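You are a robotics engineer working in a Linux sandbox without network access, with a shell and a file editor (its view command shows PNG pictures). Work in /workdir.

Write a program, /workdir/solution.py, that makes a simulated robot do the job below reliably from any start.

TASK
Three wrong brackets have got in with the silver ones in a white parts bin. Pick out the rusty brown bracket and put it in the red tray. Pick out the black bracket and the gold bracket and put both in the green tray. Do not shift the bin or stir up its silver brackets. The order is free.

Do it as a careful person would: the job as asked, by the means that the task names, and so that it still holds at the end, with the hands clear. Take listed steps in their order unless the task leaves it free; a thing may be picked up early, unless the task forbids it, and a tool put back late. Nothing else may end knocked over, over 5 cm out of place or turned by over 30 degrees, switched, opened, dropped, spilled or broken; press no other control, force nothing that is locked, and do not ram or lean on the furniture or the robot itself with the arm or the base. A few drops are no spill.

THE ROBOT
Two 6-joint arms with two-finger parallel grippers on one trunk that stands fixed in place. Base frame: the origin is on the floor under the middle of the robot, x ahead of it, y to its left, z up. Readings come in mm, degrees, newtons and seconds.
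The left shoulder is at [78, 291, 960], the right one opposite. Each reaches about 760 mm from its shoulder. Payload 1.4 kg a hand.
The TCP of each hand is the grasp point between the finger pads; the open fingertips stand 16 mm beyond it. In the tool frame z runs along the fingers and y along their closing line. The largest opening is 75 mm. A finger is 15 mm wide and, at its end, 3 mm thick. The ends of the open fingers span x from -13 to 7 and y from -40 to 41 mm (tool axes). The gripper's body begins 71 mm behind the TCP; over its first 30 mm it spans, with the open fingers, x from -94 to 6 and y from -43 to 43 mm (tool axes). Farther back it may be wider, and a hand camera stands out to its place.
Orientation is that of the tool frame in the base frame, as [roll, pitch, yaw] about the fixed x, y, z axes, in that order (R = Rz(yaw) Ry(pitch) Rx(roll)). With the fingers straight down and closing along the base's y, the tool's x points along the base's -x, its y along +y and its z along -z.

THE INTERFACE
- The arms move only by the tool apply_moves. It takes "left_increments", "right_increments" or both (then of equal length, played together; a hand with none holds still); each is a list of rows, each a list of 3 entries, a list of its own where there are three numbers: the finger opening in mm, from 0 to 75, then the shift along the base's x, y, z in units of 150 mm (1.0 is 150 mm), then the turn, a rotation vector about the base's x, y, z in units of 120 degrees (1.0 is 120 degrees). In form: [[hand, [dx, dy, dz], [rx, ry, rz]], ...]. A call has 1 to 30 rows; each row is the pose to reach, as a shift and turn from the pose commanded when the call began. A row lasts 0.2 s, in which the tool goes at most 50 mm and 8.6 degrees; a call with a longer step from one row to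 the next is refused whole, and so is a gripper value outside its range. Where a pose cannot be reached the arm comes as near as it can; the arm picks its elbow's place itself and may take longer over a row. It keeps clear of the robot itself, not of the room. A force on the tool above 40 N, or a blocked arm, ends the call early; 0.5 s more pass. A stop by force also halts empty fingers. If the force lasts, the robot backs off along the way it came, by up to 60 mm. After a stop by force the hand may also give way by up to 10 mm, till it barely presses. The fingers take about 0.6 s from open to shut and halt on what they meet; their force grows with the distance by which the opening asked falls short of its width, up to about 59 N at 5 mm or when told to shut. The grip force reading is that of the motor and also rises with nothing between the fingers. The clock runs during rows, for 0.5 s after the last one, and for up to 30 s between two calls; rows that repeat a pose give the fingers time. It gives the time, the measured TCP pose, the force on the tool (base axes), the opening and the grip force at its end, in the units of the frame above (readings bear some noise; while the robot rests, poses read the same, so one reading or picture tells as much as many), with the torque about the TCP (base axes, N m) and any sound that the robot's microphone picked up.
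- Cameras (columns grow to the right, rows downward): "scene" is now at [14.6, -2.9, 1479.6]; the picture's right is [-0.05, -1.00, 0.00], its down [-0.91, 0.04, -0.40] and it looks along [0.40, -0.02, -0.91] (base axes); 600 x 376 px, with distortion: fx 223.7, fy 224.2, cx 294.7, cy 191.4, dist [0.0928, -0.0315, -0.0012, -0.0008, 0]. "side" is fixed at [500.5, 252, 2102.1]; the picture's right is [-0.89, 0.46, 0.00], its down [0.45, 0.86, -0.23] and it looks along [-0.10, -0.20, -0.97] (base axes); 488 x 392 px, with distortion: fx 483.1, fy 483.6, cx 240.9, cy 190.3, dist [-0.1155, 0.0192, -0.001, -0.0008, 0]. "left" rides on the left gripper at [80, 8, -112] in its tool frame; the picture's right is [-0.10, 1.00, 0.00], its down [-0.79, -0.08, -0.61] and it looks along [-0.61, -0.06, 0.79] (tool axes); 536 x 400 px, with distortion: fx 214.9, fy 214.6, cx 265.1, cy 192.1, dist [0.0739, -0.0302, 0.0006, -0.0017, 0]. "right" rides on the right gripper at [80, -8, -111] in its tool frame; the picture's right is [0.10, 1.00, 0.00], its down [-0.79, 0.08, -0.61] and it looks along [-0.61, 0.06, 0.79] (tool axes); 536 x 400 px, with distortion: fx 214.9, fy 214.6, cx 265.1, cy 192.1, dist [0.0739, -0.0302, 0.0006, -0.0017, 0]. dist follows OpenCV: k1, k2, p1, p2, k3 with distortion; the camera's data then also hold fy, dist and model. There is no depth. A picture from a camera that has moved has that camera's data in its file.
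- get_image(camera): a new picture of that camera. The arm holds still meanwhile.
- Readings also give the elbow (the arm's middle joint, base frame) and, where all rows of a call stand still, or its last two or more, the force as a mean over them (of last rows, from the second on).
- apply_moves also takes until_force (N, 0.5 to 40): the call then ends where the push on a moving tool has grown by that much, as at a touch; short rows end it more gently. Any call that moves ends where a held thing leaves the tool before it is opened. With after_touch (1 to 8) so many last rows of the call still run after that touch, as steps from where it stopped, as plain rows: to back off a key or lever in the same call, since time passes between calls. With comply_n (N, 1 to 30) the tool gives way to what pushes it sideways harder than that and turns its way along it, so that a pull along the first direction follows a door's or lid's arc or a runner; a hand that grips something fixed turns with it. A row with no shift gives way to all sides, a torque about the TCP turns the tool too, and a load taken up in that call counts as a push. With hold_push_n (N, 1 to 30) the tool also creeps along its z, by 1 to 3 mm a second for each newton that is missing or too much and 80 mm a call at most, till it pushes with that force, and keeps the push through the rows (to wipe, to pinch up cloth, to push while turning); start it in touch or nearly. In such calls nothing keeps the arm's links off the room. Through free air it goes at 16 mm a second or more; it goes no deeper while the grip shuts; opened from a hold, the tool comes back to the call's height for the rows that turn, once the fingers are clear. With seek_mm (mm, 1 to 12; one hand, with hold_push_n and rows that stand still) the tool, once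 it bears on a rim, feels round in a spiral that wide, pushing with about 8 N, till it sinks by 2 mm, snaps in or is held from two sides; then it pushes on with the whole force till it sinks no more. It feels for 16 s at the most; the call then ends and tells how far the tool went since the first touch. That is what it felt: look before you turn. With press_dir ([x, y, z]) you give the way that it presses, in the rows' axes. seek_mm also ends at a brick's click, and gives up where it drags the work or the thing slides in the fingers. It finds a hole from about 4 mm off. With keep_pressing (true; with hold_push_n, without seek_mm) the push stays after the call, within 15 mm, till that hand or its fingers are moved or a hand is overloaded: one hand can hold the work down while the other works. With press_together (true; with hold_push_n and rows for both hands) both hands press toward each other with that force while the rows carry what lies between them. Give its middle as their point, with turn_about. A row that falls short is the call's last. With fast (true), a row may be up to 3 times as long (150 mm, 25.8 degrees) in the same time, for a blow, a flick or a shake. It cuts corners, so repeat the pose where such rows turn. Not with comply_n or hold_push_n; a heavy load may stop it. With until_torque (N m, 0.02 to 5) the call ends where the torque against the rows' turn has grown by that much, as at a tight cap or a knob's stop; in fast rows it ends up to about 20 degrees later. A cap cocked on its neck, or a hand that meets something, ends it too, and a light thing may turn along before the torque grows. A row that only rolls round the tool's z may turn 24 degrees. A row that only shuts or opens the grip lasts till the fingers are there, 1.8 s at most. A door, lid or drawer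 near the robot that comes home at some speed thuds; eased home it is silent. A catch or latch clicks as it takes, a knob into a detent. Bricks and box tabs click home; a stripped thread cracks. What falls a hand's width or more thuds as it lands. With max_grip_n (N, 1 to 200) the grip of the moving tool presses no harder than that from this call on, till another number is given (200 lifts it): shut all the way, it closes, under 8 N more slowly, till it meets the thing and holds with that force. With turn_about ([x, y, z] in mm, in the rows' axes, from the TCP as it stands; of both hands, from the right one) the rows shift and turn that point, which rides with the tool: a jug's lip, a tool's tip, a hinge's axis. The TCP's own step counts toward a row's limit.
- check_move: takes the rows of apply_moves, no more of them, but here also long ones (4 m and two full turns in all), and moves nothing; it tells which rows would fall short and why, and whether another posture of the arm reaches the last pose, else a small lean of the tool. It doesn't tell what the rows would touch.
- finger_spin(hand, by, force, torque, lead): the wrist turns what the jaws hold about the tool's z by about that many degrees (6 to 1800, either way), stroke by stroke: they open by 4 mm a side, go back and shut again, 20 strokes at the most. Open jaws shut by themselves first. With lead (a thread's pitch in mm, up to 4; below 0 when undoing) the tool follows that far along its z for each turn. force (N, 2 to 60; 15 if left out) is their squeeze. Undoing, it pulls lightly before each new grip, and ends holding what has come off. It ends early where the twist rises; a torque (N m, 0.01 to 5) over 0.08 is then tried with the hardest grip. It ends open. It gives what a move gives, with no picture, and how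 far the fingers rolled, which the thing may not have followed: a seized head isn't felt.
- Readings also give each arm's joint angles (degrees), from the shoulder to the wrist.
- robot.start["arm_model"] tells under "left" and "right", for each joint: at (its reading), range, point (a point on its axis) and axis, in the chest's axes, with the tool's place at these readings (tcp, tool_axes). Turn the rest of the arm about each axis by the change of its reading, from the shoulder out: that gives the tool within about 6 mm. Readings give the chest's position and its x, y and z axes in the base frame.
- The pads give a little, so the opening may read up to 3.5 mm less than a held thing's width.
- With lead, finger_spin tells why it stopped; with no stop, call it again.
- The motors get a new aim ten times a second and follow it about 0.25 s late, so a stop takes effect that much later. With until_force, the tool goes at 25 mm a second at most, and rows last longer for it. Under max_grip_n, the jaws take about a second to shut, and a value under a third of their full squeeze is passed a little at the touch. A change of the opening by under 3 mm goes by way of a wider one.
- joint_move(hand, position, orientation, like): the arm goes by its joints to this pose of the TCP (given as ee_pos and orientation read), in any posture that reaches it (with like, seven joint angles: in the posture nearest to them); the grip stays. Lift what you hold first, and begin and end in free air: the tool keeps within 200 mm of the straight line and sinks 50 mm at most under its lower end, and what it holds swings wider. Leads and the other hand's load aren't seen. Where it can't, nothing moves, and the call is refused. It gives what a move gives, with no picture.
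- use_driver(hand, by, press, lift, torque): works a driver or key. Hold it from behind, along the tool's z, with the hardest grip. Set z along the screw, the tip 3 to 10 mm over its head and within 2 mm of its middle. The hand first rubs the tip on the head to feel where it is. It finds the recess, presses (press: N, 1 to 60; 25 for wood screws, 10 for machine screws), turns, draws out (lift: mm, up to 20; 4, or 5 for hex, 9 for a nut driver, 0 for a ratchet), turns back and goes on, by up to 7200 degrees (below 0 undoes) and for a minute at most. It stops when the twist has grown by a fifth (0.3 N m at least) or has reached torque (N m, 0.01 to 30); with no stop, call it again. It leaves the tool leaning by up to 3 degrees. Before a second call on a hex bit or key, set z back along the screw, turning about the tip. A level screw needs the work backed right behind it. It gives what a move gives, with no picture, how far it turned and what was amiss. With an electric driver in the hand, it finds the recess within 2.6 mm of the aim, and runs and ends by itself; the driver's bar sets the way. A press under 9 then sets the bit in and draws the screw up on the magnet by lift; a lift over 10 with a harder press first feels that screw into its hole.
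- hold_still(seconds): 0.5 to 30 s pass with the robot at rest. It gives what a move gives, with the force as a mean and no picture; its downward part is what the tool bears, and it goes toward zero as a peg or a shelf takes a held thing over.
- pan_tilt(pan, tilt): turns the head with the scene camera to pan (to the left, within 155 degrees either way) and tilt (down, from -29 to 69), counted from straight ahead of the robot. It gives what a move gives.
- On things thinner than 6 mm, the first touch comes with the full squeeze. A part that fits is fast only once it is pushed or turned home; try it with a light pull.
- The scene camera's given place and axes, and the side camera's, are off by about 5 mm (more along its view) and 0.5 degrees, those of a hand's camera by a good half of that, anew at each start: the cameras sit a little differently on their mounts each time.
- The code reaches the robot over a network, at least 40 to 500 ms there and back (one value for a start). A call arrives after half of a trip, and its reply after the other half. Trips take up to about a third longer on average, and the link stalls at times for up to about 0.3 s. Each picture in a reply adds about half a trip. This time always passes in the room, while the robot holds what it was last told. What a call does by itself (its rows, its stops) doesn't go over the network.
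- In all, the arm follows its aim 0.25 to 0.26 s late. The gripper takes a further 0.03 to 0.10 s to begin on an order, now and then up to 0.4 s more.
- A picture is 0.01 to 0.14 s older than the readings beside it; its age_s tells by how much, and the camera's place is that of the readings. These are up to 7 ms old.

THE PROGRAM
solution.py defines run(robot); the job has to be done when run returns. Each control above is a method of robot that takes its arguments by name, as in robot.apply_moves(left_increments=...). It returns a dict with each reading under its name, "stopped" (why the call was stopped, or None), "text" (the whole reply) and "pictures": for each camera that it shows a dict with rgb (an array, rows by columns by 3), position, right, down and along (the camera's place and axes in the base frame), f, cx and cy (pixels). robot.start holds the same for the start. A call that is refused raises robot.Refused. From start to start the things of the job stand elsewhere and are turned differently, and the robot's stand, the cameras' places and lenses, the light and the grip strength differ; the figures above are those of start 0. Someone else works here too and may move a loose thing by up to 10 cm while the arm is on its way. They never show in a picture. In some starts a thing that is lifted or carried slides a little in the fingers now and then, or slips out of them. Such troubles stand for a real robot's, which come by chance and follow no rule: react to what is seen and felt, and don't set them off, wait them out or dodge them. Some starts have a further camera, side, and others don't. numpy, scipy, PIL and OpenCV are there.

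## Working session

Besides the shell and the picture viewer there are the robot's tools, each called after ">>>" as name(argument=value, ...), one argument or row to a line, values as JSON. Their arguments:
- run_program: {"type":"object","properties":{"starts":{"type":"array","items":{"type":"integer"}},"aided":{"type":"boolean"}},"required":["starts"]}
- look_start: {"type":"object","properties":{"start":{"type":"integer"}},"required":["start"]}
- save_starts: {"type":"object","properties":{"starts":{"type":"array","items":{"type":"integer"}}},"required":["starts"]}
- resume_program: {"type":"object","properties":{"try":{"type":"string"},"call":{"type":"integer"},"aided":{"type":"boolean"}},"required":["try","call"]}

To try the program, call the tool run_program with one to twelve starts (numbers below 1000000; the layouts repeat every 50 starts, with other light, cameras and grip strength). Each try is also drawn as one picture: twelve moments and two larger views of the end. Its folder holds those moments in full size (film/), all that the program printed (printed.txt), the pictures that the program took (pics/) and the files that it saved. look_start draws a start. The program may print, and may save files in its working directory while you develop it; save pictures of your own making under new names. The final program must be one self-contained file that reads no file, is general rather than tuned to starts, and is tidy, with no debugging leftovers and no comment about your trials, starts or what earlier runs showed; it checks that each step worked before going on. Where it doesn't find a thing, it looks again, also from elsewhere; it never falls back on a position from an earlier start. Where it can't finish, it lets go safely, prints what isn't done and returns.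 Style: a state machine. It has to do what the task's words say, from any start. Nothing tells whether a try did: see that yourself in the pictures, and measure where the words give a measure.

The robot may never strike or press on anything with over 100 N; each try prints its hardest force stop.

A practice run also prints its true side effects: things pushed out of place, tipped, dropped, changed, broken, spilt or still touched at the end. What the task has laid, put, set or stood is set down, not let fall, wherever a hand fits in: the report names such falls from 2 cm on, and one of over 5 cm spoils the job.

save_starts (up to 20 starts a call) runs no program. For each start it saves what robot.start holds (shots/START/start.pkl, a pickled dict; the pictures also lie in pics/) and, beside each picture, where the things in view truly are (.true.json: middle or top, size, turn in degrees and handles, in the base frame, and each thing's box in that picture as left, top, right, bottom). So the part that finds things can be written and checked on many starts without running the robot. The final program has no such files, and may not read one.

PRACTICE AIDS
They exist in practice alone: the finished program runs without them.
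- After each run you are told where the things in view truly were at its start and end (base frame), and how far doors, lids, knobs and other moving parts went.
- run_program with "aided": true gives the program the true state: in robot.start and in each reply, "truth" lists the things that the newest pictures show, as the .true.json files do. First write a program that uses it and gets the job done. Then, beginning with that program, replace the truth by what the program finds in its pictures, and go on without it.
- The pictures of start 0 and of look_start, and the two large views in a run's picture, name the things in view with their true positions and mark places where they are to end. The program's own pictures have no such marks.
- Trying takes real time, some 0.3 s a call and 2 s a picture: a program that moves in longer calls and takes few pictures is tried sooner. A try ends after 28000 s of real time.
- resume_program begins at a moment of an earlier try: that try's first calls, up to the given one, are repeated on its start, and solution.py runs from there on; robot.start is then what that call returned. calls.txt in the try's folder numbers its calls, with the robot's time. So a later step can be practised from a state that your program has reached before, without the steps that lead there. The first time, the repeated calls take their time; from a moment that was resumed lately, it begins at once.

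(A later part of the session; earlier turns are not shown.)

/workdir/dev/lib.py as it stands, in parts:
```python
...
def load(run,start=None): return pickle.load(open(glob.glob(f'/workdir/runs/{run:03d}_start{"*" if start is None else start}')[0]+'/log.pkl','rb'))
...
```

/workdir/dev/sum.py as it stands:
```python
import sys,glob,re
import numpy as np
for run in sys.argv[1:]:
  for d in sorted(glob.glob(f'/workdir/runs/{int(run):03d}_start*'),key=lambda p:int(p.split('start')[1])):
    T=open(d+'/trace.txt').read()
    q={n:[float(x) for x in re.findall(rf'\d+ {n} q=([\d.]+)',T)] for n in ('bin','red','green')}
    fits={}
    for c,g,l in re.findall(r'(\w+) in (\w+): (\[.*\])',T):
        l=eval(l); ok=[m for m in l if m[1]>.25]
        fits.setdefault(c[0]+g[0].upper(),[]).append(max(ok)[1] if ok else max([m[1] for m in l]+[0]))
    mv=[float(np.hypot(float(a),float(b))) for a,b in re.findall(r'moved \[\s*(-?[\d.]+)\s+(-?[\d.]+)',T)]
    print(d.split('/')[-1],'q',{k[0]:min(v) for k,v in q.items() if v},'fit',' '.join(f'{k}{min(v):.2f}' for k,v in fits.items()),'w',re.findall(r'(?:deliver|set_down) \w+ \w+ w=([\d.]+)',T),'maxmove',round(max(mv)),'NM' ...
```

>>> run_program(
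  starts=[301,312,313,314,315,316],
  aided=false,
)

```text
start 301: the program ran to its end; ended at 182 s after 83 calls; force stops 0; side effects: none; picture: runs/044_start301/film.png
truly, at the start (base frame, mm): black bracket middle [426.0, 70.0, 824.0], turned 0.0 degrees; pass tray middle [466.0, 313.0, 794.0], turned -46.0 degrees; yellow zinc bracket middle [426.0, 43.0, 824.0], turned 0.0 degrees; rusty bracket middle [426.0, 97.0, 824.0], turned 0.0 degrees; reject tray middle [511.0, -165.0, 794.0], turned 83.0 degrees; steel bracket middle [474.0, 107.0, 824.0], turned -179.0 degrees; steel bracket middle [478.0, 91.0, 824.0], turned 177.0 degrees; white parts bin middle [450.0, 70.0, 813.0], turned -90.0 degrees; steel bracket middle [467.0, 62.0, 824.0], turned 117.0 degrees; steel bracket middle [485.0, 76.0, 826.0], turned -93.0 degrees; steel bracket middle [475.0, 62.0, 827.0], turned 165.0 degrees; steel bracket middle [472.0, 51.0, 829.0], turned 153.0 degrees; steel bracket middle [474.0, 31.0, 826.0], turned -13.0 degrees; steel bracket middle [473.0, 48.0, 829.0], turned 153.0 degrees; steel bracket middle [477.0, 32.0, 824.0], turned -11.0 degrees; steel bracket middle [492.0, 53.0, 831.0], turned 85.0 degrees
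truly, at the end (base frame, mm): black bracket middle [448.0, 332.0, 788.0], turned 49.0 degrees; pass tray middle [463.0, 318.0, 794.0], turned -46.0 degrees; yellow zinc bracket middle [479.0, 304.0, 788.0], turned 44.0 degrees; rusty bracket middle [513.0, -164.0, 788.0], turned 16.0 degrees; reject tray middle [511.0, -165.0, 794.0], turned 83.0 degrees; steel bracket middle [474.0, 107.0, 824.0], turned -179.0 degrees; steel bracket middle [478.0, 91.0, 824.0], turned 177.0 degrees; steel bracket middle [621.0, 390.0, 783.0], turned 8.0 degrees; steel bracket middle [621.0, 324.0, 784.0], turned -26.0 degrees; steel bracket middle [485.0, 76.0, 826.0], turned -93.0 degrees; white parts bin middle [450.0, 70.0, 813.0], turned -90.0 degrees; steel bracket middle [467.0, 61.0, 824.0], turned 118.0 degrees; steel bracket middle [475.0, 62.0, 827.0], turned 165.0 degrees; steel bracket middle [472.0, 50.0, 829.0], turned 153.0 degrees; steel bracket middle [473.0, 48.0, 829.0], turned 153.0 degrees; steel bracket middle [492.0, 53.0, 831.0], turned 86.0 degrees
truly, parts that move: lamp button slides from 0 (shut) to 2 (open) mm: -0 at the start, -0 to -0 on the way, -0 at the end
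84 calls; {'survey': 1, 'approach': 3, 'grasp': 3, 'deliver': 3}

start 312: the program ran to its end; ended at 180 s after 81 calls; force stops 0; side effects: none; picture: runs/044_start312/film.png
truly, at the start (base frame, mm): black bracket middle [426.0, 70.0, 824.0], turned 0.0 degrees; pass tray middle [423.0, 289.0, 794.0], turned 112.0 degrees; yellow zinc bracket middle [426.0, 43.0, 824.0], turned 0.0 degrees; rusty bracket middle [426.0, 97.0, 824.0], turned 0.0 degrees; reject tray middle [493.0, -125.0, 794.0], turned 21.0 degrees; steel bracket middle [474.0, 107.0, 824.0], turned -179.0 degrees; steel bracket middle [478.0, 91.0, 824.0], turned 177.0 degrees; white parts bin middle [450.0, 70.0, 813.0], turned -90.0 degrees; steel bracket middle [467.0, 62.0, 824.0], turned 117.0 degrees; steel bracket middle [485.0, 76.0, 826.0], turned -93.0 degrees; steel bracket middle [475.0, 62.0, 827.0], turned 165.0 degrees; steel bracket middle [472.0, 51.0, 829.0], turned 153.0 degrees; steel bracket middle [473.0, 48.0, 829.0], turned 153.0 degrees; steel bracket middle [474.0, 31.0, 826.0], turned -13.0 degrees; steel bracket middle [477.0, 32.0, 824.0], turned -11.0 degrees; steel bracket middle [492.0, 53.0, 831.0], turned 85.0 degrees
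truly, at the end (base frame, mm): black bracket middle [420.0, 309.0, 788.0], turned 20.0 degrees; pass tray middle [423.0, 289.0, 794.0], turned 112.0 degrees; yellow zinc bracket middle [434.0, 270.0, 789.0], turned 14.0 degrees; rusty bracket middle [494.0, -124.0, 788.0], turned 20.0 degrees; reject tray middle [493.0, -125.0, 794.0], turned 21.0 degrees; steel bracket middle [474.0, 107.0, 824.0], turned -179.0 degrees; steel bracket middle [478.0, 91.0, 824.0], turned 177.0 degrees; white parts bin middle [450.0, 70.0, 813.0], turned -90.0 degrees; steel bracket middle [485.0, 76.0, 826.0], turned -93.0 degrees; steel bracket middle [467.0, 62.0, 824.0], turned 118.0 degrees; steel bracket middle [475.0, 62.0, 827.0], turned 165.0 degrees; steel bracket middle [621.0, 390.0, 783.0], turned 8.0 degrees; steel bracket middle [621.0, 324.0, 784.0], turned -26.0 degrees; steel bracket middle [472.0, 51.0, 829.0], turned 153.0 degrees; steel bracket middle [473.0, 48.0, 829.0], turned 153.0 degrees; steel bracket middle [492.0, 53.0, 831.0], turned 86.0 degrees
truly, parts that move: lamp button slides from 0 (shut) to 2 (open) mm: -0 at the start, -0 to -0 on the way, -0 at the end
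82 calls; {'survey': 1, 'approach': 3, 'grasp': 3, 'deliver': 3}

start 313: the program ran to its end; ended at 165 s after 88 calls; force stops 0; side effects: none; picture: runs/044_start313/film.png
truly, at the start (base frame, mm): black bracket middle [476.0, 20.0, 824.0], turned 0.0 degrees; pass tray middle [552.0, 163.0, 794.0], turned -86.0 degrees; yellow zinc bracket middle [476.0, -7.0, 824.0], turned 0.0 degrees; rusty bracket middle [476.0, 47.0, 824.0], turned 0.0 degrees; reject tray middle [460.0, -170.0, 794.0], turned 40.0 degrees; steel bracket middle [524.0, -19.0, 826.0], turned -13.0 degrees; steel bracket middle [527.0, -18.0, 824.0], turned -11.0 degrees; steel bracket middle [524.0, 57.0, 824.0], turned -179.0 degrees; steel bracket middle [522.0, 1.0, 829.0], turned 153.0 degrees; steel bracket middle [517.0, 12.0, 824.0], turned 117.0 degrees; white parts bin middle [500.0, 20.0, 813.0], turned -90.0 degrees; steel bracket middle [528.0, 41.0, 824.0], turned 177.0 degrees; steel bracket middle [525.0, 12.0, 827.0], turned 165.0 degrees; steel bracket middle [542.0, 3.0, 831.0], turned 85.0 degrees; steel bracket middle [535.0, 26.0, 826.0], turned -93.0 degrees; steel bracket middle [671.0, 273.0, 784.0], turned -26.0 degrees
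truly, at the end (base frame, mm): black bracket middle [557.0, 143.0, 788.0], turned -17.0 degrees; pass tray middle [552.0, 163.0, 794.0], turned -86.0 degrees; yellow zinc bracket middle [555.0, 182.0, 788.0], turned 0.0 degrees; rusty bracket middle [464.0, -169.0, 788.0], turned 17.0 degrees; reject tray middle [460.0, -170.0, 794.0], turned 40.0 degrees; steel bracket middle [524.0, 57.0, 824.0], turned -179.0 degrees; steel bracket middle [524.0, -19.0, 826.0], turned -13.0 degrees; steel bracket middle [527.0, -18.0, 824.0], turned -11.0 degrees; steel bracket middle [528.0, 41.0, 824.0], turned 177.0 degrees; steel bracket middle [523.0, -2.0, 829.0], turned 153.0 degrees; steel bracket middle [522.0, 1.0, 829.0], turned 153.0 degrees; steel bracket middle [671.0, 340.0, 783.0], turned 8.0 degrees
89 calls; {'survey': 1, 'approach': 3, 'grasp': 3, 'deliver': 3}

start 314: the program ran to its end; ended at 226 s after 101 calls; force stops 0; side effects: none; picture: runs/044_start314/film.png
truly, at the start (base frame, mm): black bracket middle [426.0, -30.0, 824.0], turned 0.0 degrees; pass tray middle [563.0, 113.0, 794.0], turned -43.0 degrees; yellow zinc bracket middle [426.0, -57.0, 824.0], turned 0.0 degrees; rusty bracket middle [426.0, -3.0, 824.0], turned 0.0 degrees; reject tray middle [458.0, -242.0, 794.0], turned 90.0 degrees; steel bracket middle [474.0, -69.0, 826.0], turned -13.0 degrees; steel bracket middle [474.0, 7.0, 824.0], turned -179.0 degrees; steel bracket middle [477.0, -68.0, 824.0], turned -11.0 degrees; steel bracket middle [473.0, -52.0, 829.0], turned 153.0 degrees; steel bracket middle [472.0, -49.0, 829.0], turned 153.0 degrees; steel bracket middle [478.0, -9.0, 824.0], turned 177.0 degrees; steel bracket middle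 [467.0, -38.0, 824.0], turned 117.0 degrees; white parts bin middle [450.0, -30.0, 813.0], turned -90.0 degrees; steel bracket middle [475.0, -38.0, 827.0], turned 165.0 degrees; steel bracket middle [492.0, -47.0, 831.0], turned 85.0 degrees; steel bracket middle [485.0, -24.0, 826.0], turned -93.0 degrees
truly, at the end (base frame, mm): black bracket middle [583.0, 101.0, 789.0], turned 6.0 degrees; pass tray middle [563.0, 113.0, 794.0], turned -43.0 degrees; yellow zinc bracket middle [550.0, 128.0, 789.0], turned 8.0 degrees; rusty bracket middle [460.0, -242.0, 788.0], turned 8.0 degrees; reject tray middle [458.0, -242.0, 794.0], turned 90.0 degrees; steel bracket middle [474.0, -69.0, 826.0], turned -13.0 degrees; steel bracket middle [477.0, -68.0, 824.0], turned -11.0 degrees; steel bracket middle [621.0, 290.0, 783.0], turned 8.0 degrees; steel bracket middle [473.0, -52.0, 829.0], turned 153.0 degrees; steel bracket middle [472.0, -50.0, 829.0], turned 153.0 degrees; steel bracket middle [467.0, -39.0, 824.0], turned 118.0 degrees; steel bracket middle [474.0, 7.0, 824.0], turned -179.0 degrees; steel bracket middle [621.0, 224.0, 784.0], turned -26.0 degrees; steel bracket middle [492.0, -47.0, 831.0], turned 86.0 degrees; steel bracket middle [475.0, -38.0, 827.0], turned 165.0 degrees; pocket tray middle [632.0, 430.0, 784.0], turned -90.0 degrees
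102 calls; {'survey': 1, 'approach': 3, 'grasp': 3, 'deliver': 3}

start 315: the program ran to its end; ended at 166 s after 92 calls; force stops 0; side effects: none; picture: runs/044_start315/film.png
truly, at the start (base frame, mm): black bracket middle [476.0, 70.0, 824.0], turned 0.0 degrees; pass tray middle [563.0, 270.0, 794.0], turned 68.0 degrees; yellow zinc bracket middle [476.0, 43.0, 824.0], turned 0.0 degrees; rusty bracket middle [476.0, 97.0, 824.0], turned 0.0 degrees; reject tray middle [453.0, -74.0, 794.0], turned -115.0 degrees; steel bracket middle [524.0, 107.0, 824.0], turned -179.0 degrees; steel bracket middle [528.0, 91.0, 824.0], turned 177.0 degrees; white parts bin middle [500.0, 70.0, 813.0], turned -90.0 degrees; steel bracket middle [517.0, 62.0, 824.0], turned 117.0 degrees; steel bracket middle [525.0, 62.0, 827.0], turned 165.0 degrees; steel bracket middle [535.0, 76.0, 826.0], turned -93.0 degrees; steel bracket middle [522.0, 51.0, 829.0], turned 153.0 degrees; steel bracket middle [523.0, 48.0, 829.0], turned 153.0 degrees; steel bracket middle [542.0, 53.0, 831.0], turned 85.0 degrees; steel bracket middle [524.0, 31.0, 826.0], turned -13.0 degrees; steel bracket middle [671.0, 323.0, 784.0], turned -26.0 degrees
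truly, at the end (base frame, mm): black bracket middle [558.0, 251.0, 788.0], turned -21.0 degrees; pass tray middle [563.0, 270.0, 794.0], turned 68.0 degrees; yellow zinc bracket middle [576.0, 288.0, 788.0], turned -14.0 degrees; rusty bracket middle [455.0, -75.0, 788.0], turned -45.0 degrees; reject tray middle [453.0, -74.0, 794.0], turned -115.0 degrees; steel bracket middle [524.0, 107.0, 824.0], turned -179.0 degrees; steel bracket middle [528.0, 91.0, 824.0], turned 177.0 degrees; white parts bin middle [500.0, 70.0, 813.0], turned -90.0 degrees; steel bracket middle [535.0, 76.0, 826.0], turned -93.0 degrees; steel bracket middle [517.0, 62.0, 824.0], turned 118.0 degrees; steel bracket middle [525.0, 62.0, 827.0], turned 165.0 degrees; steel bracket middle [522.0, 51.0, 829.0], turned 153.0 degrees; steel bracket middle [523.0, 48.0, 829.0], turned 153.0 degrees
93 calls; {'survey': 1, 'approach': 3, 'grasp': 3, 'deliver': 3}

start 316: the program ran to its end; ended at 185 s after 91 calls; force stops 0; side effects: none; picture: runs/044_start316/film.png
truly, at the start (base frame, mm): black bracket middle [426.0, 70.0, 824.0], turned 0.0 degrees; pass tray middle [401.0, 321.0, 794.0], turned 2.0 degrees; yellow zinc bracket middle [426.0, 43.0, 824.0], turned 0.0 degrees; rusty bracket middle [426.0, 97.0, 824.0], turned 0.0 degrees; reject tray middle [537.0, -88.0, 794.0], turned 127.0 degrees; steel bracket middle [474.0, 107.0, 824.0], turned -179.0 degrees; steel bracket middle [478.0, 91.0, 824.0], turned 177.0 degrees; white parts bin middle [450.0, 70.0, 813.0], turned -90.0 degrees; steel bracket middle [467.0, 62.0, 824.0], turned 117.0 degrees; steel bracket middle [485.0, 76.0, 826.0], turned -93.0 degrees; steel bracket middle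 [475.0, 62.0, 827.0], turned 165.0 degrees; steel bracket middle [472.0, 51.0, 829.0], turned 153.0 degrees; steel bracket middle [473.0, 48.0, 829.0], turned 153.0 degrees; steel bracket middle [474.0, 31.0, 826.0], turned -13.0 degrees; steel bracket middle [477.0, 32.0, 824.0], turned -11.0 degrees; steel bracket middle [492.0, 53.0, 831.0], turned 85.0 degrees
truly, at the end (base frame, mm): black bracket middle [384.0, 323.0, 788.0], turned 51.0 degrees; pass tray middle [401.0, 321.0, 794.0], turned 2.0 degrees; yellow zinc bracket middle [419.0, 324.0, 788.0], turned 80.0 degrees; rusty bracket middle [540.0, -87.0, 788.0], turned 21.0 degrees; reject tray middle [537.0, -88.0, 794.0], turned 127.0 degrees; steel bracket middle [474.0, 107.0, 824.0], turned -179.0 degrees; steel bracket middle [478.0, 91.0, 824.0], turned 177.0 degrees; white parts bin middle [450.0, 70.0, 813.0], turned -90.0 degrees; steel bracket middle [485.0, 76.0, 826.0], turned -93.0 degrees; steel bracket middle [467.0, 62.0, 824.0], turned 118.0 degrees; steel bracket middle [475.0, 62.0, 827.0], turned 165.0 degrees; steel bracket middle [621.0, 390.0, 783.0], turned 8.0 degrees; steel bracket middle [621.0, 324.0, 784.0], turned -26.0 degrees; steel bracket middle [472.0, 51.0, 829.0], turned 153.0 degrees; steel bracket middle [473.0, 48.0, 829.0], turned 153.0 degrees; steel bracket middle [492.0, 53.0, 831.0], turned 86.0 degrees
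92 calls; {'survey': 1, 'approach': 3, 'grasp': 3, 'deliver': 3}
```

```bash
cd /workdir; export OMP_NUM_THREADS=1; python dev/sum.py 44; grep -n "green\|^\[" runs/044_start301/trace.txt | cut -c1-200 | head -90
```

```text
044_start301 q {'b': 0.67, 'r': 0.84, 'g': 0.89} fit gB0.69 bB0.65 rB0.40 rR0.87 gG0.71 bG0.85 w ['13.5', '13.5', '13.1', '13.1', '13.4', '13.4'] maxmove 31 NM 0 steerF 2 !! 0 snd 0
044_start312 q {'b': 0.76, 'r': 0.85, 'g': 0.86} fit gB0.63 bB0.61 rB0.55 rR0.85 gG0.88 bG0.86 w ['13.8', '13.4', '13.3', '13.2', '13.3', '13.3'] maxmove 26 NM 0 steerF 0 !! 0 snd 0
044_start313 q {'b': 0.82, 'r': 0.96, 'g': 0.88} fit gB0.67 bB0.64 rB0.63 rR0.81 gG0.94 bG0.78 w ['13.5', '13.5', '13.6', '13.6', '13.7', '13.7'] maxmove 13 NM 0 steerF 0 !! 0 snd 0
044_start314 q {'b': 0.77, 'r': 0.87, 'g': 0.8} fit gB0.75 bB0.66 rB0.59 rR0.86 gG0.82 bG0.70 w ['13.6', '13.2', '13.4', '13.4', '13.5', '13.5'] maxmove 15 NM 0 steerF 2 !! 0 snd 0
044_start315 q {'b': 0.76, 'r': 0.76, 'g': 0.77} fit gB0.73 bB0.67 rB0.62 rR0.73 gG0.92 bG0.84 w ['13.4', '13.3', '13.5', '13.5', '13.6', '13.6'] maxmove 28 NM 0 steerF 0 !! 0 snd 0
044_start316 q {'b': 0.76, 'r': 0.87, 'g': 0.91} fit gB0.70 bB0.70 rB0.53 rR0.90 gG0.86 bG0.76 w ['13.5', '13.5', '13.7', '13.7', '13.5', '13.5'] maxmove 11 NM 0 steerF 0 !! 0 snd 0
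1:[1 t=0.0] survey None None w=None
4:[5 t=7.7] choose None None w=None
5:[5 t=7.7] scout rusty right w=74.9
10:[10 t=23.0] locate rusty right w=23.4
16:[12 t=27.7] approach rusty right w=23.4
18:[13 t=36.8] confirm rusty right w=23.4
21:[14 t=36.8] grasp rusty right w=23.4
28:[19 t=47.6] deliver rusty right w=13.5
34:[23 t=55.7] set_down rusty right w=13.5
38:[27 t=61.9] locate rusty right w=23.3
43:[30 t=67.1] choose rusty right w=23.3
45:[31 t=72.8] scout gold left w=75.0
49:    35 green q=0.96 moved [-23.8  -8.1   1.3] offset [-0.0 -0.3 -0.1  6.5  0.8 -0.3] tool [467.5 323.6 924.7]
50:[36 t=84.8] locate gold left w=23.2
55:[38 t=89.7] approach gold left w=23.2
57:[39 t=94.8] confirm gold left w=23.2
60:[40 t=94.8] grasp gold left w=23.2
67:[45 t=102.2] deliver gold left w=13.1
71:    48 green q=0.89 moved [ 1.9  4.3 -0.4] offset [-0.0 -0.2 -0.0  7.0  1.0 -0.3] tool [460.7 294.5 841.2]
73:    50 green q=0.89 moved [0.9 1.8 0.3] offset [-0.0 -0.4 -0.1  7.0  0.9 -0.3] tool [459.2 299.5 840.3]
74:    steer green 34.0 True [-1.0 -2.8  0.1 -0.1  0.1 -0.3]
75:[51 t=112.1] set_down gold left w=13.1
78:    53 green q=0.89 moved [-0.4 -4.5 -0.3] offset [-0.0 -0.4 -0.1  7.3  0.4 -0.3] tool [459.9 300.4 806.5]
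79:[55 t=118.3] locate gold left w=23.4
82:    57 green q=0.95 moved [-5.9 -0.4  0.5] offset [-0.0 -0.3 -0.1  6.7  0.5 -0.3] tool [448.8 318.2 922.6]
83:      gold in green: [(717, 0.76, [-20.5, -1.8, -19.5], -88, 1.0), (633, 0.66, [-20.5, 0.5, -19.5], -88, 1.0)]
84:[58 t=124.7] choose gold left w=23.4
85:[58 t=124.7] scout black left w=23.4
86:[58 t=124.7] locate black left w=23.4
90:[60 t=130.1] approach black left w=23.4
92:[61 t=134.2] confirm black left w=23.4
95:[62 t=134.2] grasp black left w=23.4
102:[67 t=142.1] deliver black left w=13.4
106:    70 green q=0.94 moved [ 2.8  5.9 -0.3] offset [-0.0 -0.5 -0.2  7.7  0.2 -0.4] tool [423.3 324.3 838.9]
108:    72 green q=0.90 moved [ 1.1 -0.9  0.1] offset [-0.0 -0.5 -0.2  7.4 -0.0 -0.3] tool [426.1 331.7 837.7]
109:    steer green 34.0 True [-2.0 -0.3 -2.6 -0.5  0.1 -0.1]
110:[73 t=151.9] set_down black left w=13.4
113:    75 green q=0.91 moved [ 0.5 -2.8 -0.1] offset [-0.0 -0.5 -0.2  7.5 -0.3 -0.3] tool [428.3 330.6 806.7]
114:[77 t=157.8] locate black left w=23.1
117:    79 green q=0.97 moved [-9.2 -7.2  0.2] offset [-0.0 -0.3 -0.0  7.2 -0.4 -0.3] tool [445.9 318.3 920.9]
118:      gold in green: [(666, 0.71, [-19.8, -1.8, -19.5], -88, 1.0), (383, 0.32, [-19.0, 4.2, -19.5], 74, 1.0), (403, 0.39, [-20.5, -9.2, -19.5], 76, 1.0)]
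119:      black in green: [(784, 0.85, [21.5, 1.2, -19.5], -84, 1.0), (725, 0.8, [21.5, 2.8, -19.5], -86, 1.0)]
120:[80 t=164.6] choose black left w=23.1
122:[81 t=170.7] scout rusty right w=23.3
123:[81 t=170.7] locate rusty right w=23.3
127:[83 t=175.2] choose rusty right w=23.3
128:[83 t=175.2] finish rusty right w=23.3
```

```bash
cd /workdir; ls runs/044_start301/film; python - <<'E'
import cv2,glob,numpy as np
for run in ('043','044'):
  for f in sorted(glob.glob(f'runs/{run}_start301/film/*')):
    im=cv2.imread(f)
    if im is None: continue
    b,g,r=np.moveaxis(im.astype(float),-1,0)
    m=((g-np.maximum(r,b))>0.16*g+4).astype(np.uint8)
    n,l,s,c=cv2.connectedComponentsWithStats(m)
    if n<2: print(f,None); continue
    i=1+np.argmax(s[1:,4])
    h=cv2.convexHull(np.argwhere(l==i)[:,::-1].astype(np.int32)); M=cv2.moments(h)
    print(f,im.shape,s[i],round(M['m10']/max(M['m00'],1),2),round(M['m01']/max(M['m00'],1),2))
E
```

```text
00_0s.png
01_8s.png
02_37s.png
03_50s.png
04_62s.png
05_73s.png
06_95s.png
07_109s.png
08_125s.png
09_142s.png
10_171s.png
11_182s.png
runs/043_start301/film/00_0s.png (400, 640, 3) [208 115  33  35 665] 225.19 132.35
runs/043_start301/film/01_8s.png (400, 640, 3) [212 178  42  34 768] 232.66 194.63
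runs/043_start301/film/02_27s.png (400, 640, 3) [212 179  41  33 728] 232.44 194.49
runs/043_start301/film/03_42s.png (400, 640, 3) [212 179  41  33 729] 232.46 194.59
runs/043_start301/film/04_61s.png (400, 640, 3) [212 179  41  33 732] 232.59 194.58
runs/043_start301/film/05_74s.png (400, 640, 3) [212 179  41  33 734] 232.6 194.49
runs/043_start301/film/06_92s.png (400, 640, 3) [213 179  40  32 711] 232.61 194.32
runs/043_start301/film/07_104s.png (400, 640, 3) [237 187  16  15 134] 245.13 194.13
runs/043_start301/film/08_128s.png (400, 640, 3) [211 179  41  33 676] 231.51 194.9
runs/043_start301/film/09_146s.png (400, 640, 3) [222 182  30  31 425] 235.84 195.76
runs/043_start301/film/10_174s.png (400, 640, 3) [210 179  41  33 667] 230.51 195.13
runs/043_start301/film/11_184s.png (400, 640, 3) [210 179  42  34 664] 230.77 195.22
runs/044_start301/film/00_0s.png (400, 640, 3) [208 115  33  35 665] 225.19 132.35
runs/044_start301/film/01_8s.png (400, 640, 3) [212 179  42  35 772] 232.55 195.53
runs/044_start301/film/02_37s.png (400, 640, 3) [212 179  41  34 735] 232.69 195.19
runs/044_start301/film/03_50s.png (400, 640, 3) [212 179  41  34 737] 232.69 195.19
runs/044_start301/film/04_62s.png (400, 640, 3) [212 179  41  34 736] 232.64 195.24
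runs/044_start301/film/05_73s.png (400, 640, 3) [212 179  41  34 736] 232.64 195.26
runs/044_start301/film/06_95s.png (400, 640, 3) [231 183  22  23 292] 241.33 194.52
runs/044_start301/film/07_109s.png (400, 640, 3) [213 185  32  28 523] 228.46 197.36
runs/044_start301/film/08_125s.png (400, 640, 3) [211 179  41  34 684] 231.46 195.68
runs/044_start301/film/09_142s.png (400, 640, 3) [221 182  31  31 409] 235.73 196.31
runs/044_start301/film/10_171s.png (400, 640, 3) [211 180  40  34 640] 230.7 196.3
runs/044_start301/film/11_182s.png (400, 640, 3) [210 179  42  35 675] 230.7 196.0
```

```bash
cd /workdir; sed -n 67,84p runs/044_start301/trace.txt | cut -c1-220; sed -n 102,119p runs/044_start301/trace.txt | cut -c1-220; python - <<'E'
import pickle,numpy as np
np.set_printoptions(precision=1,suppress=True,linewidth=200)
L=pickle.load(open('runs/044_start301/log.pkl','rb'))
for i in list(range(44,58))+list(range(67,80)):
    r=L[i]['r']
    print(i,L[i]['call'],r.get('left_ee_pos'),r.get('left_orientation'),r.get('left_contact_force'),r.get('left_grip_width'), r.get('left_joint angles'))
E
cat dev/show.py
```

```text
[45 t=102.2] deliver gold left w=13.1
      45 move left to [404.3  43.0 889.5] err [-1.8  1.2 -3.0  0.3  0.5 -0.1] trail [0.2, -0.81, -0.51, 0.19, -0.18, 0.27]
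      46 move left to [457.4 296.2 840.2] err [-0.7  1.0 -0.7  0.2  0.1  0.1] trail [-0.17, 0.67, 0.25, -0.37, 0.14, 0.21]
      47 move left to [457.4 296.2 840.2] err [ 0.3 -1.9  0.7 -0.1 -0.2 -0.1] trail [0.03, -0.53, -0.42, -0.28, -0.11, 0.03]
    48 green q=0.89 moved [ 1.9  4.3 -0.4] offset [-0.0 -0.2 -0.0  7.0  1.0 -0.3] tool [460.7 294.5 841.2]
      49 move left to [459.2 300.4 840.2] err [-1.1 -0.7 -1.3 -0.1  0.4  0.1] trail [-0.26, 0.47, -0.26, -0.05, -0.08, -0.02]
    50 green q=0.89 moved [0.9 1.8 0.3] offset [-0.0 -0.4 -0.1  7.0  0.9 -0.3] tool [459.2 299.5 840.3]
    steer green 34.0 True [-1.0 -2.8  0.1 -0.1  0.1 -0.3]
[51 t=112.1] set_down gold left w=13.1
      51 move left to [460.2 302.3 815.2] err [ 0.7  1.5 -0.6  0.1 -0.0 -0.1] trail [-0.04, 0.44, 0.42, -0.23, 0.24, 0.35]
      52 move left to [460.2 302.3 806.2] err [ 0.7 -0.4  0.2  0.2  0.1 -0.3] trail [0.03, 0.43, 0.65, -0.61, 0.05, 0.29]
    53 green q=0.89 moved [-0.4 -4.5 -0.3] offset [-0.0 -0.4 -0.1  7.3  0.4 -0.3] tool [459.9 300.4 806.5]
[55 t=118.3] locate gold left w=23.4
      55 move left to [461.3 300.2 887.6] err [-0.2  0.7 -1.8 -0.1  0.2  0.1] trail [0.18, -0.84, -0.37, 0.23, 0.18, 0.15]
      56 move left to [446.2 317.3 923.8] err [ 0.6  0.5 -0.1  0.1  0.2  0.2] trail [-0.17, 0.19, 0.28, -0.27, -0.21, -0.09]
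    57 green q=0.95 moved [-5.9 -0.4  0.5] offset [-0.0 -0.3 -0.1  6.7  0.5 -0.3] tool [448.8 318.2 922.6]
      gold in green: [(717, 0.76, [-20.5, -1.8, -19.5], -88, 1.0), (633, 0.66, [-20.5, 0.5, -19.5], -88, 1.0)]
[58 t=124.7] choose gold left w=23.4
[67 t=142.1] deliver black left w=13.4
      67 move left to [407.0  70.3 889.5] err [ 0.3  1.0 -2.5  0.1  0.5  0.2] trail [0.03, -1.07, 0.04, -0.11, 0.03, 0.24]
      68 move left to [424.2 326.9 840.2] err [-0.1 -0.5 -1.7  0.0 -0.2 -0.0] trail [-0.22, 0.67, 0.06, 0.1, 0.08, 0.2]
      69 move left to [424.2 326.9 840.2] err [-2.3 -0.4 -2.7  0.1  0.5 -0.3] trail [-0.26, 0.44, -0.37, 0.04, -0.12, 0.42]
    70 green q=0.94 moved [ 2.8  5.9 -0.3] offset [-0.0 -0.5 -0.2  7.7  0.2 -0.4] tool [423.3 324.3 838.9]
      71 move left to [427.0 332.9 840.2] err [-1.9 -0.7 -2.2 -0.3  0.3 -0.0] trail [-0.12, 0.55, -0.5, -0.21, 0.38, 0.3]
    72 green q=0.90 moved [ 1.1 -0.9  0.1] offset [-0.0 -0.5 -0.2  7.4 -0.0 -0.3] tool [426.1 331.7 837.7]
    steer green 34.0 True [-2.0 -0.3 -2.6 -0.5  0.1 -0.1]
[73 t=151.9] set_down black left w=13.4
      73 move left to [428.1 332.0 815.2] err [-1.7 -0.4 -2.4 -0.1  0.6 -0.0] trail [0.1, 0.2, 0.4, -0.52, 0.23, 0.28]
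      74 move left to [428.1 332.0 806.2] err [ 0.3 -0.6  0.1  0.1  0.3 -0.1] trail [-0.04, 0.4, 0.74, -0.73, 0.14, 0.3]
    75 green q=0.91 moved [ 0.5 -2.8 -0.1] offset [-0.0 -0.5 -0.2  7.5 -0.3 -0.3] tool [428.3 330.6 806.7]
[77 t=157.8] locate black left w=23.1
      77 move left to [429.0 330.6 887.5] err [ 0.3  0.4  1.4  0.1 -0.2  0.1] trail [0.01, -0.59, -0.26, -0.06, 0.06, 0.2]
      78 move left to [444.6 319.1 923.8] err [ 0.7 -0.3 -0.5  0.1  0.0 -0.1] trail [0.04, 0.41, -0.06, -0.07, -0.18, 0.22]
    79 green q=0.97 moved [-9.2 -7.2  0.2] offset [-0.0 -0.3 -0.0  7.2 -0.4 -0.3] tool [445.9 318.3 920.9]
      gold in green: [(666, 0.71, [-19.8, -1.8, -19.5], -88, 1.0), (383, 0.32, [-19.0, 4.2, -19.5], 74, 1.0), (403, 0.39, [-20.5, -9.2, -19.5], 76, 1.0)]
      black in green: [(784, 0.85, [21.5, 1.2, -19.5], -84, 1.0), (725, 0.8, [21.5, 2.8, -19.5], -86, 1.0)]
44 apply_moves [427.7, 21.0, 849.3] [-174.5, 25.6, -176.8] [0.9, 0.4, 5.2] 13.1 [38.4, 33.3, 0.0, 92.7, 30.8, 102.4, 37.8]
45 apply_moves [426.1, 22.0, 890.6] [-174.9, 25.1, -177.1] [0.0, 0.7, -3.0] 13.1 [38.3, 30.4, 0.0, 87.2, 39.7, 102.2, 37.7]
46 apply_moves [488.7, 293.2, 843.5] [-173.5, 24.4, -132.6] [-1.3, -0.2, 1.7] 13.1 [2.2, 27.8, 0.0, 102.4, 28.5, 103.9, 45.5]
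47 apply_moves [489.7, 290.2, 845.1] [-173.0, 24.4, -132.6] [1.1, 0.7, -1.7] 13.1 [2.5, 27.7, 0.0, 102.3, 28.5, 103.7, 45.8]
48 get_image None None None None None
49 apply_moves [487.3, 295.9, 842.3] [-174.1, 23.6, -133.5] [-5.1, 0.1, -0.1] 13.1 [1.6, 28.2, 0.0, 101.8, 29.3, 103.2, 44.5]
50 get_image None None None None None
51 apply_moves [488.8, 300.4, 816.7] [-174.2, 23.9, -133.3] [-0.6, -0.6, 1.0] 13.1 [1.1, 31.1, 0.0, 103.9, 24.1, 103.4, 44.1]
52 apply_moves [488.7, 298.4, 808.4] [-174.4, 23.9, -133.6] [3.3, -0.6, 4.4] 13.1 [1.4, 32.1, 0.0, 104.5, 22.7, 103.5, 44.1]
53 get_image None None None None None
54 apply_moves [490.0, 298.2, 808.7] [-174.0, 24.1, -133.2] [1.2, 0.9, 2.0] 23.4 [1.4, 32.1, 0.0, 104.5, 22.4, 103.4, 44.4]
55 apply_moves [490.5, 299.0, 887.8] [-174.1, 23.9, -133.2] [0.7, 0.1, -1.7] 23.4 [1.3, 25.1, 0.0, 95.5, 38.5, 103.4, 44.3]
56 apply_moves [476.7, 317.8, 916.7] [-179.7, 6.5, -177.4] [-3.1, -0.8, -0.6] 23.4 [-2.5, 37.7, 0.0, 68.1, 67.8, 89.7, 0.1]
57 get_image None None None None None
67 apply_moves [431.6, 50.7, 890.5] [-174.5, 25.3, -176.6] [0.6, -1.1, -2.4] 13.4 [34.7, 27.2, 0.0, 92.3, 36.9, 100.8, 34.6]
68 apply_moves [455.8, 324.7, 841.9] [-173.1, 24.3, -127.7] [-0.8, 0.3, 0.8] 13.4 [-2.3, 21.7, 0.0, 111.9, 25.0, 103.6, 45.9]
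69 apply_moves [453.6, 324.8, 840.5] [-173.8, 23.9, -128.2] [-4.2, 0.1, 0.4] 13.4 [-2.3, 22.0, 0.0, 111.8, 25.5, 103.6, 45.7]
70 get_image None None None None None
71 apply_moves [455.4, 333.3, 839.6] [-174.3, 24.2, -128.4] [-2.9, 0.3, 0.4] 13.4 [-3.4, 22.5, 0.0, 111.2, 25.4, 103.8, 44.5]
72 get_image None None None None None
73 apply_moves [455.5, 333.1, 814.5] [-175.0, 24.2, -128.6] [-1.4, 0.5, 0.9] 13.4 [-3.2, 25.8, 0.0, 112.9, 20.9, 104.3, 44.5]
74 apply_moves [457.4, 332.8, 808.2] [-174.8, 24.5, -128.6] [1.5, -0.3, 3.8] 13.4 [-3.1, 26.8, 0.0, 113.2, 19.3, 104.3, 44.6]
75 get_image None None None None None
76 apply_moves [458.1, 332.8, 808.3] [-174.6, 24.5, -128.3] [-0.3, -0.6, 2.4] 23.1 [-3.1, 26.8, 0.0, 113.3, 19.2, 104.3, 44.7]
77 apply_moves [459.3, 333.3, 890.5] [-174.5, 24.7, -128.1] [-0.4, 1.0, -1.8] 23.1 [-3.1, 18.6, 0.0, 104.1, 36.3, 104.5, 44.9]
78 apply_moves [475.9, 320.8, 915.3] [179.6, 6.8, -177.4] [-7.4, 0.3, -2.9] 23.1 [-2.7, 37.3, 0.0, 69.0, 67.0, 90.4, -0.1]
79 get_image None None None None None
from lib import *
# show.py run:start:i,i,i ...
ims=[]
for a in sys.argv[3:]:
    run,st,idx=a.split(':'); L=load(int(run),int(st))
    for i in idx.split(','):
        i=int(i)
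        while not L[i]["r"].get("pictures"): i-=1
        e=L[i]; s=(e.get('seen') or [dict(name=None,frame=None)])[-1]
        ims.append(draw(view_of(e),s['name'] if s['frame'] is not None else None,s['frame'],2,f"{st}:{i}",gamma=.8))
mont(ims,int(sys.argv[1]),'/workdir/view/a.png',float(sys.argv[2]))
```

```bash
cd /workdir/dev; export OMP_NUM_THREADS=1; python show.py 2 0.6 44:301:50,53,72,75
```

```text
(no output)
```

View /workdir/view/a.png

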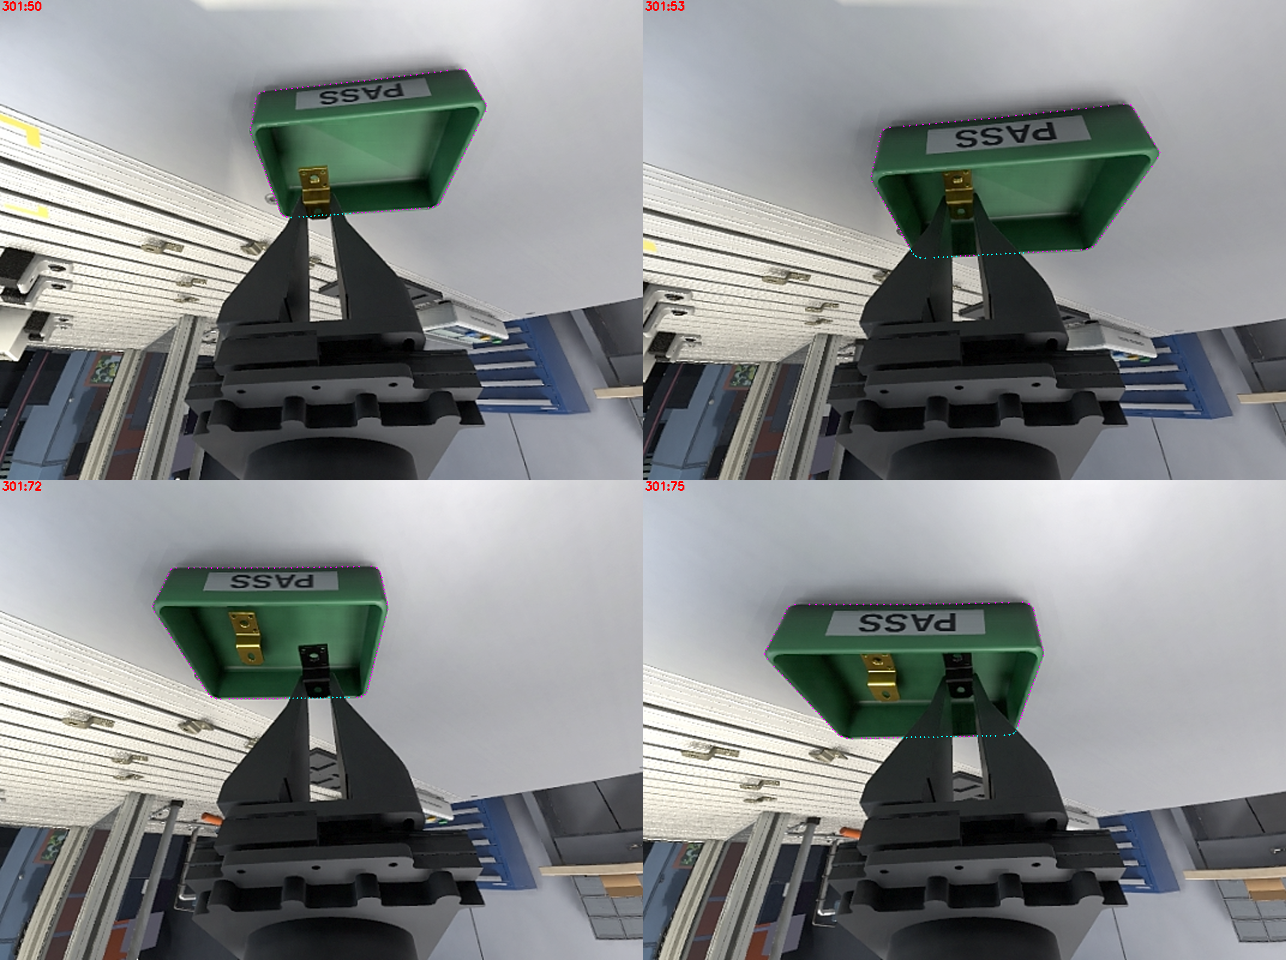

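```bash
cd /workdir; python - <<'E'
import cv2,glob,numpy as np
ims=[]
for run in ('043','044'):
  row=[]
  for f in sorted(glob.glob(f'runs/{run}_start301/film/*'))[4:]:
    im=cv2.imread(f)[165:230,195:270]
    im=cv2.resize(im,None,fx=4,fy=4,interpolation=cv2.INTER_CUBIC)
    cv2.putText(im,f.split('/')[-1],(2,12),0,.5,(0,0,255))
    cv2.line(im,(68,0),(68,260),(0,255,255),1);cv2.line(im,(232,0),(232,260),(0,255,255),1)
    row.append(im)
  ims+= [np.hstack(row[:4]),np.hstack(row[4:])]
cv2.imwrite('view/a.png',np.vstack(ims))
E
cd dev; python show.py 3 0.4 44:301:35,57,79 && cp ../view/a.png ../view/b.png; cd ..; python - <<'E'
import cv2,glob,numpy as np
ims=[]
for run in ('043','044'):
  row=[]
  for f in sorted(glob.glob(f'runs/{run}_start301/film/*'))[4:]:
    im=cv2.imread(f)[165:230,195:270]
    im=cv2.resize(im,None,fx=4,fy=4,interpolation=cv2.INTER_CUBIC)
    cv2.putText(im,f.split('/')[-1],(2,12),0,.5,(0,0,255))
    cv2.line(im,(68,0),(68,260),(0,255,255),1);cv2.line(im,(232,0),(232,260),(0,255,255),1)
    row.append(im)
  ims+= [np.hstack(row[:4]),np.hstack(row[4:])]
cv2.imwrite('view/a.png',np.vstack(ims))
E
```

```text
(no output)
```

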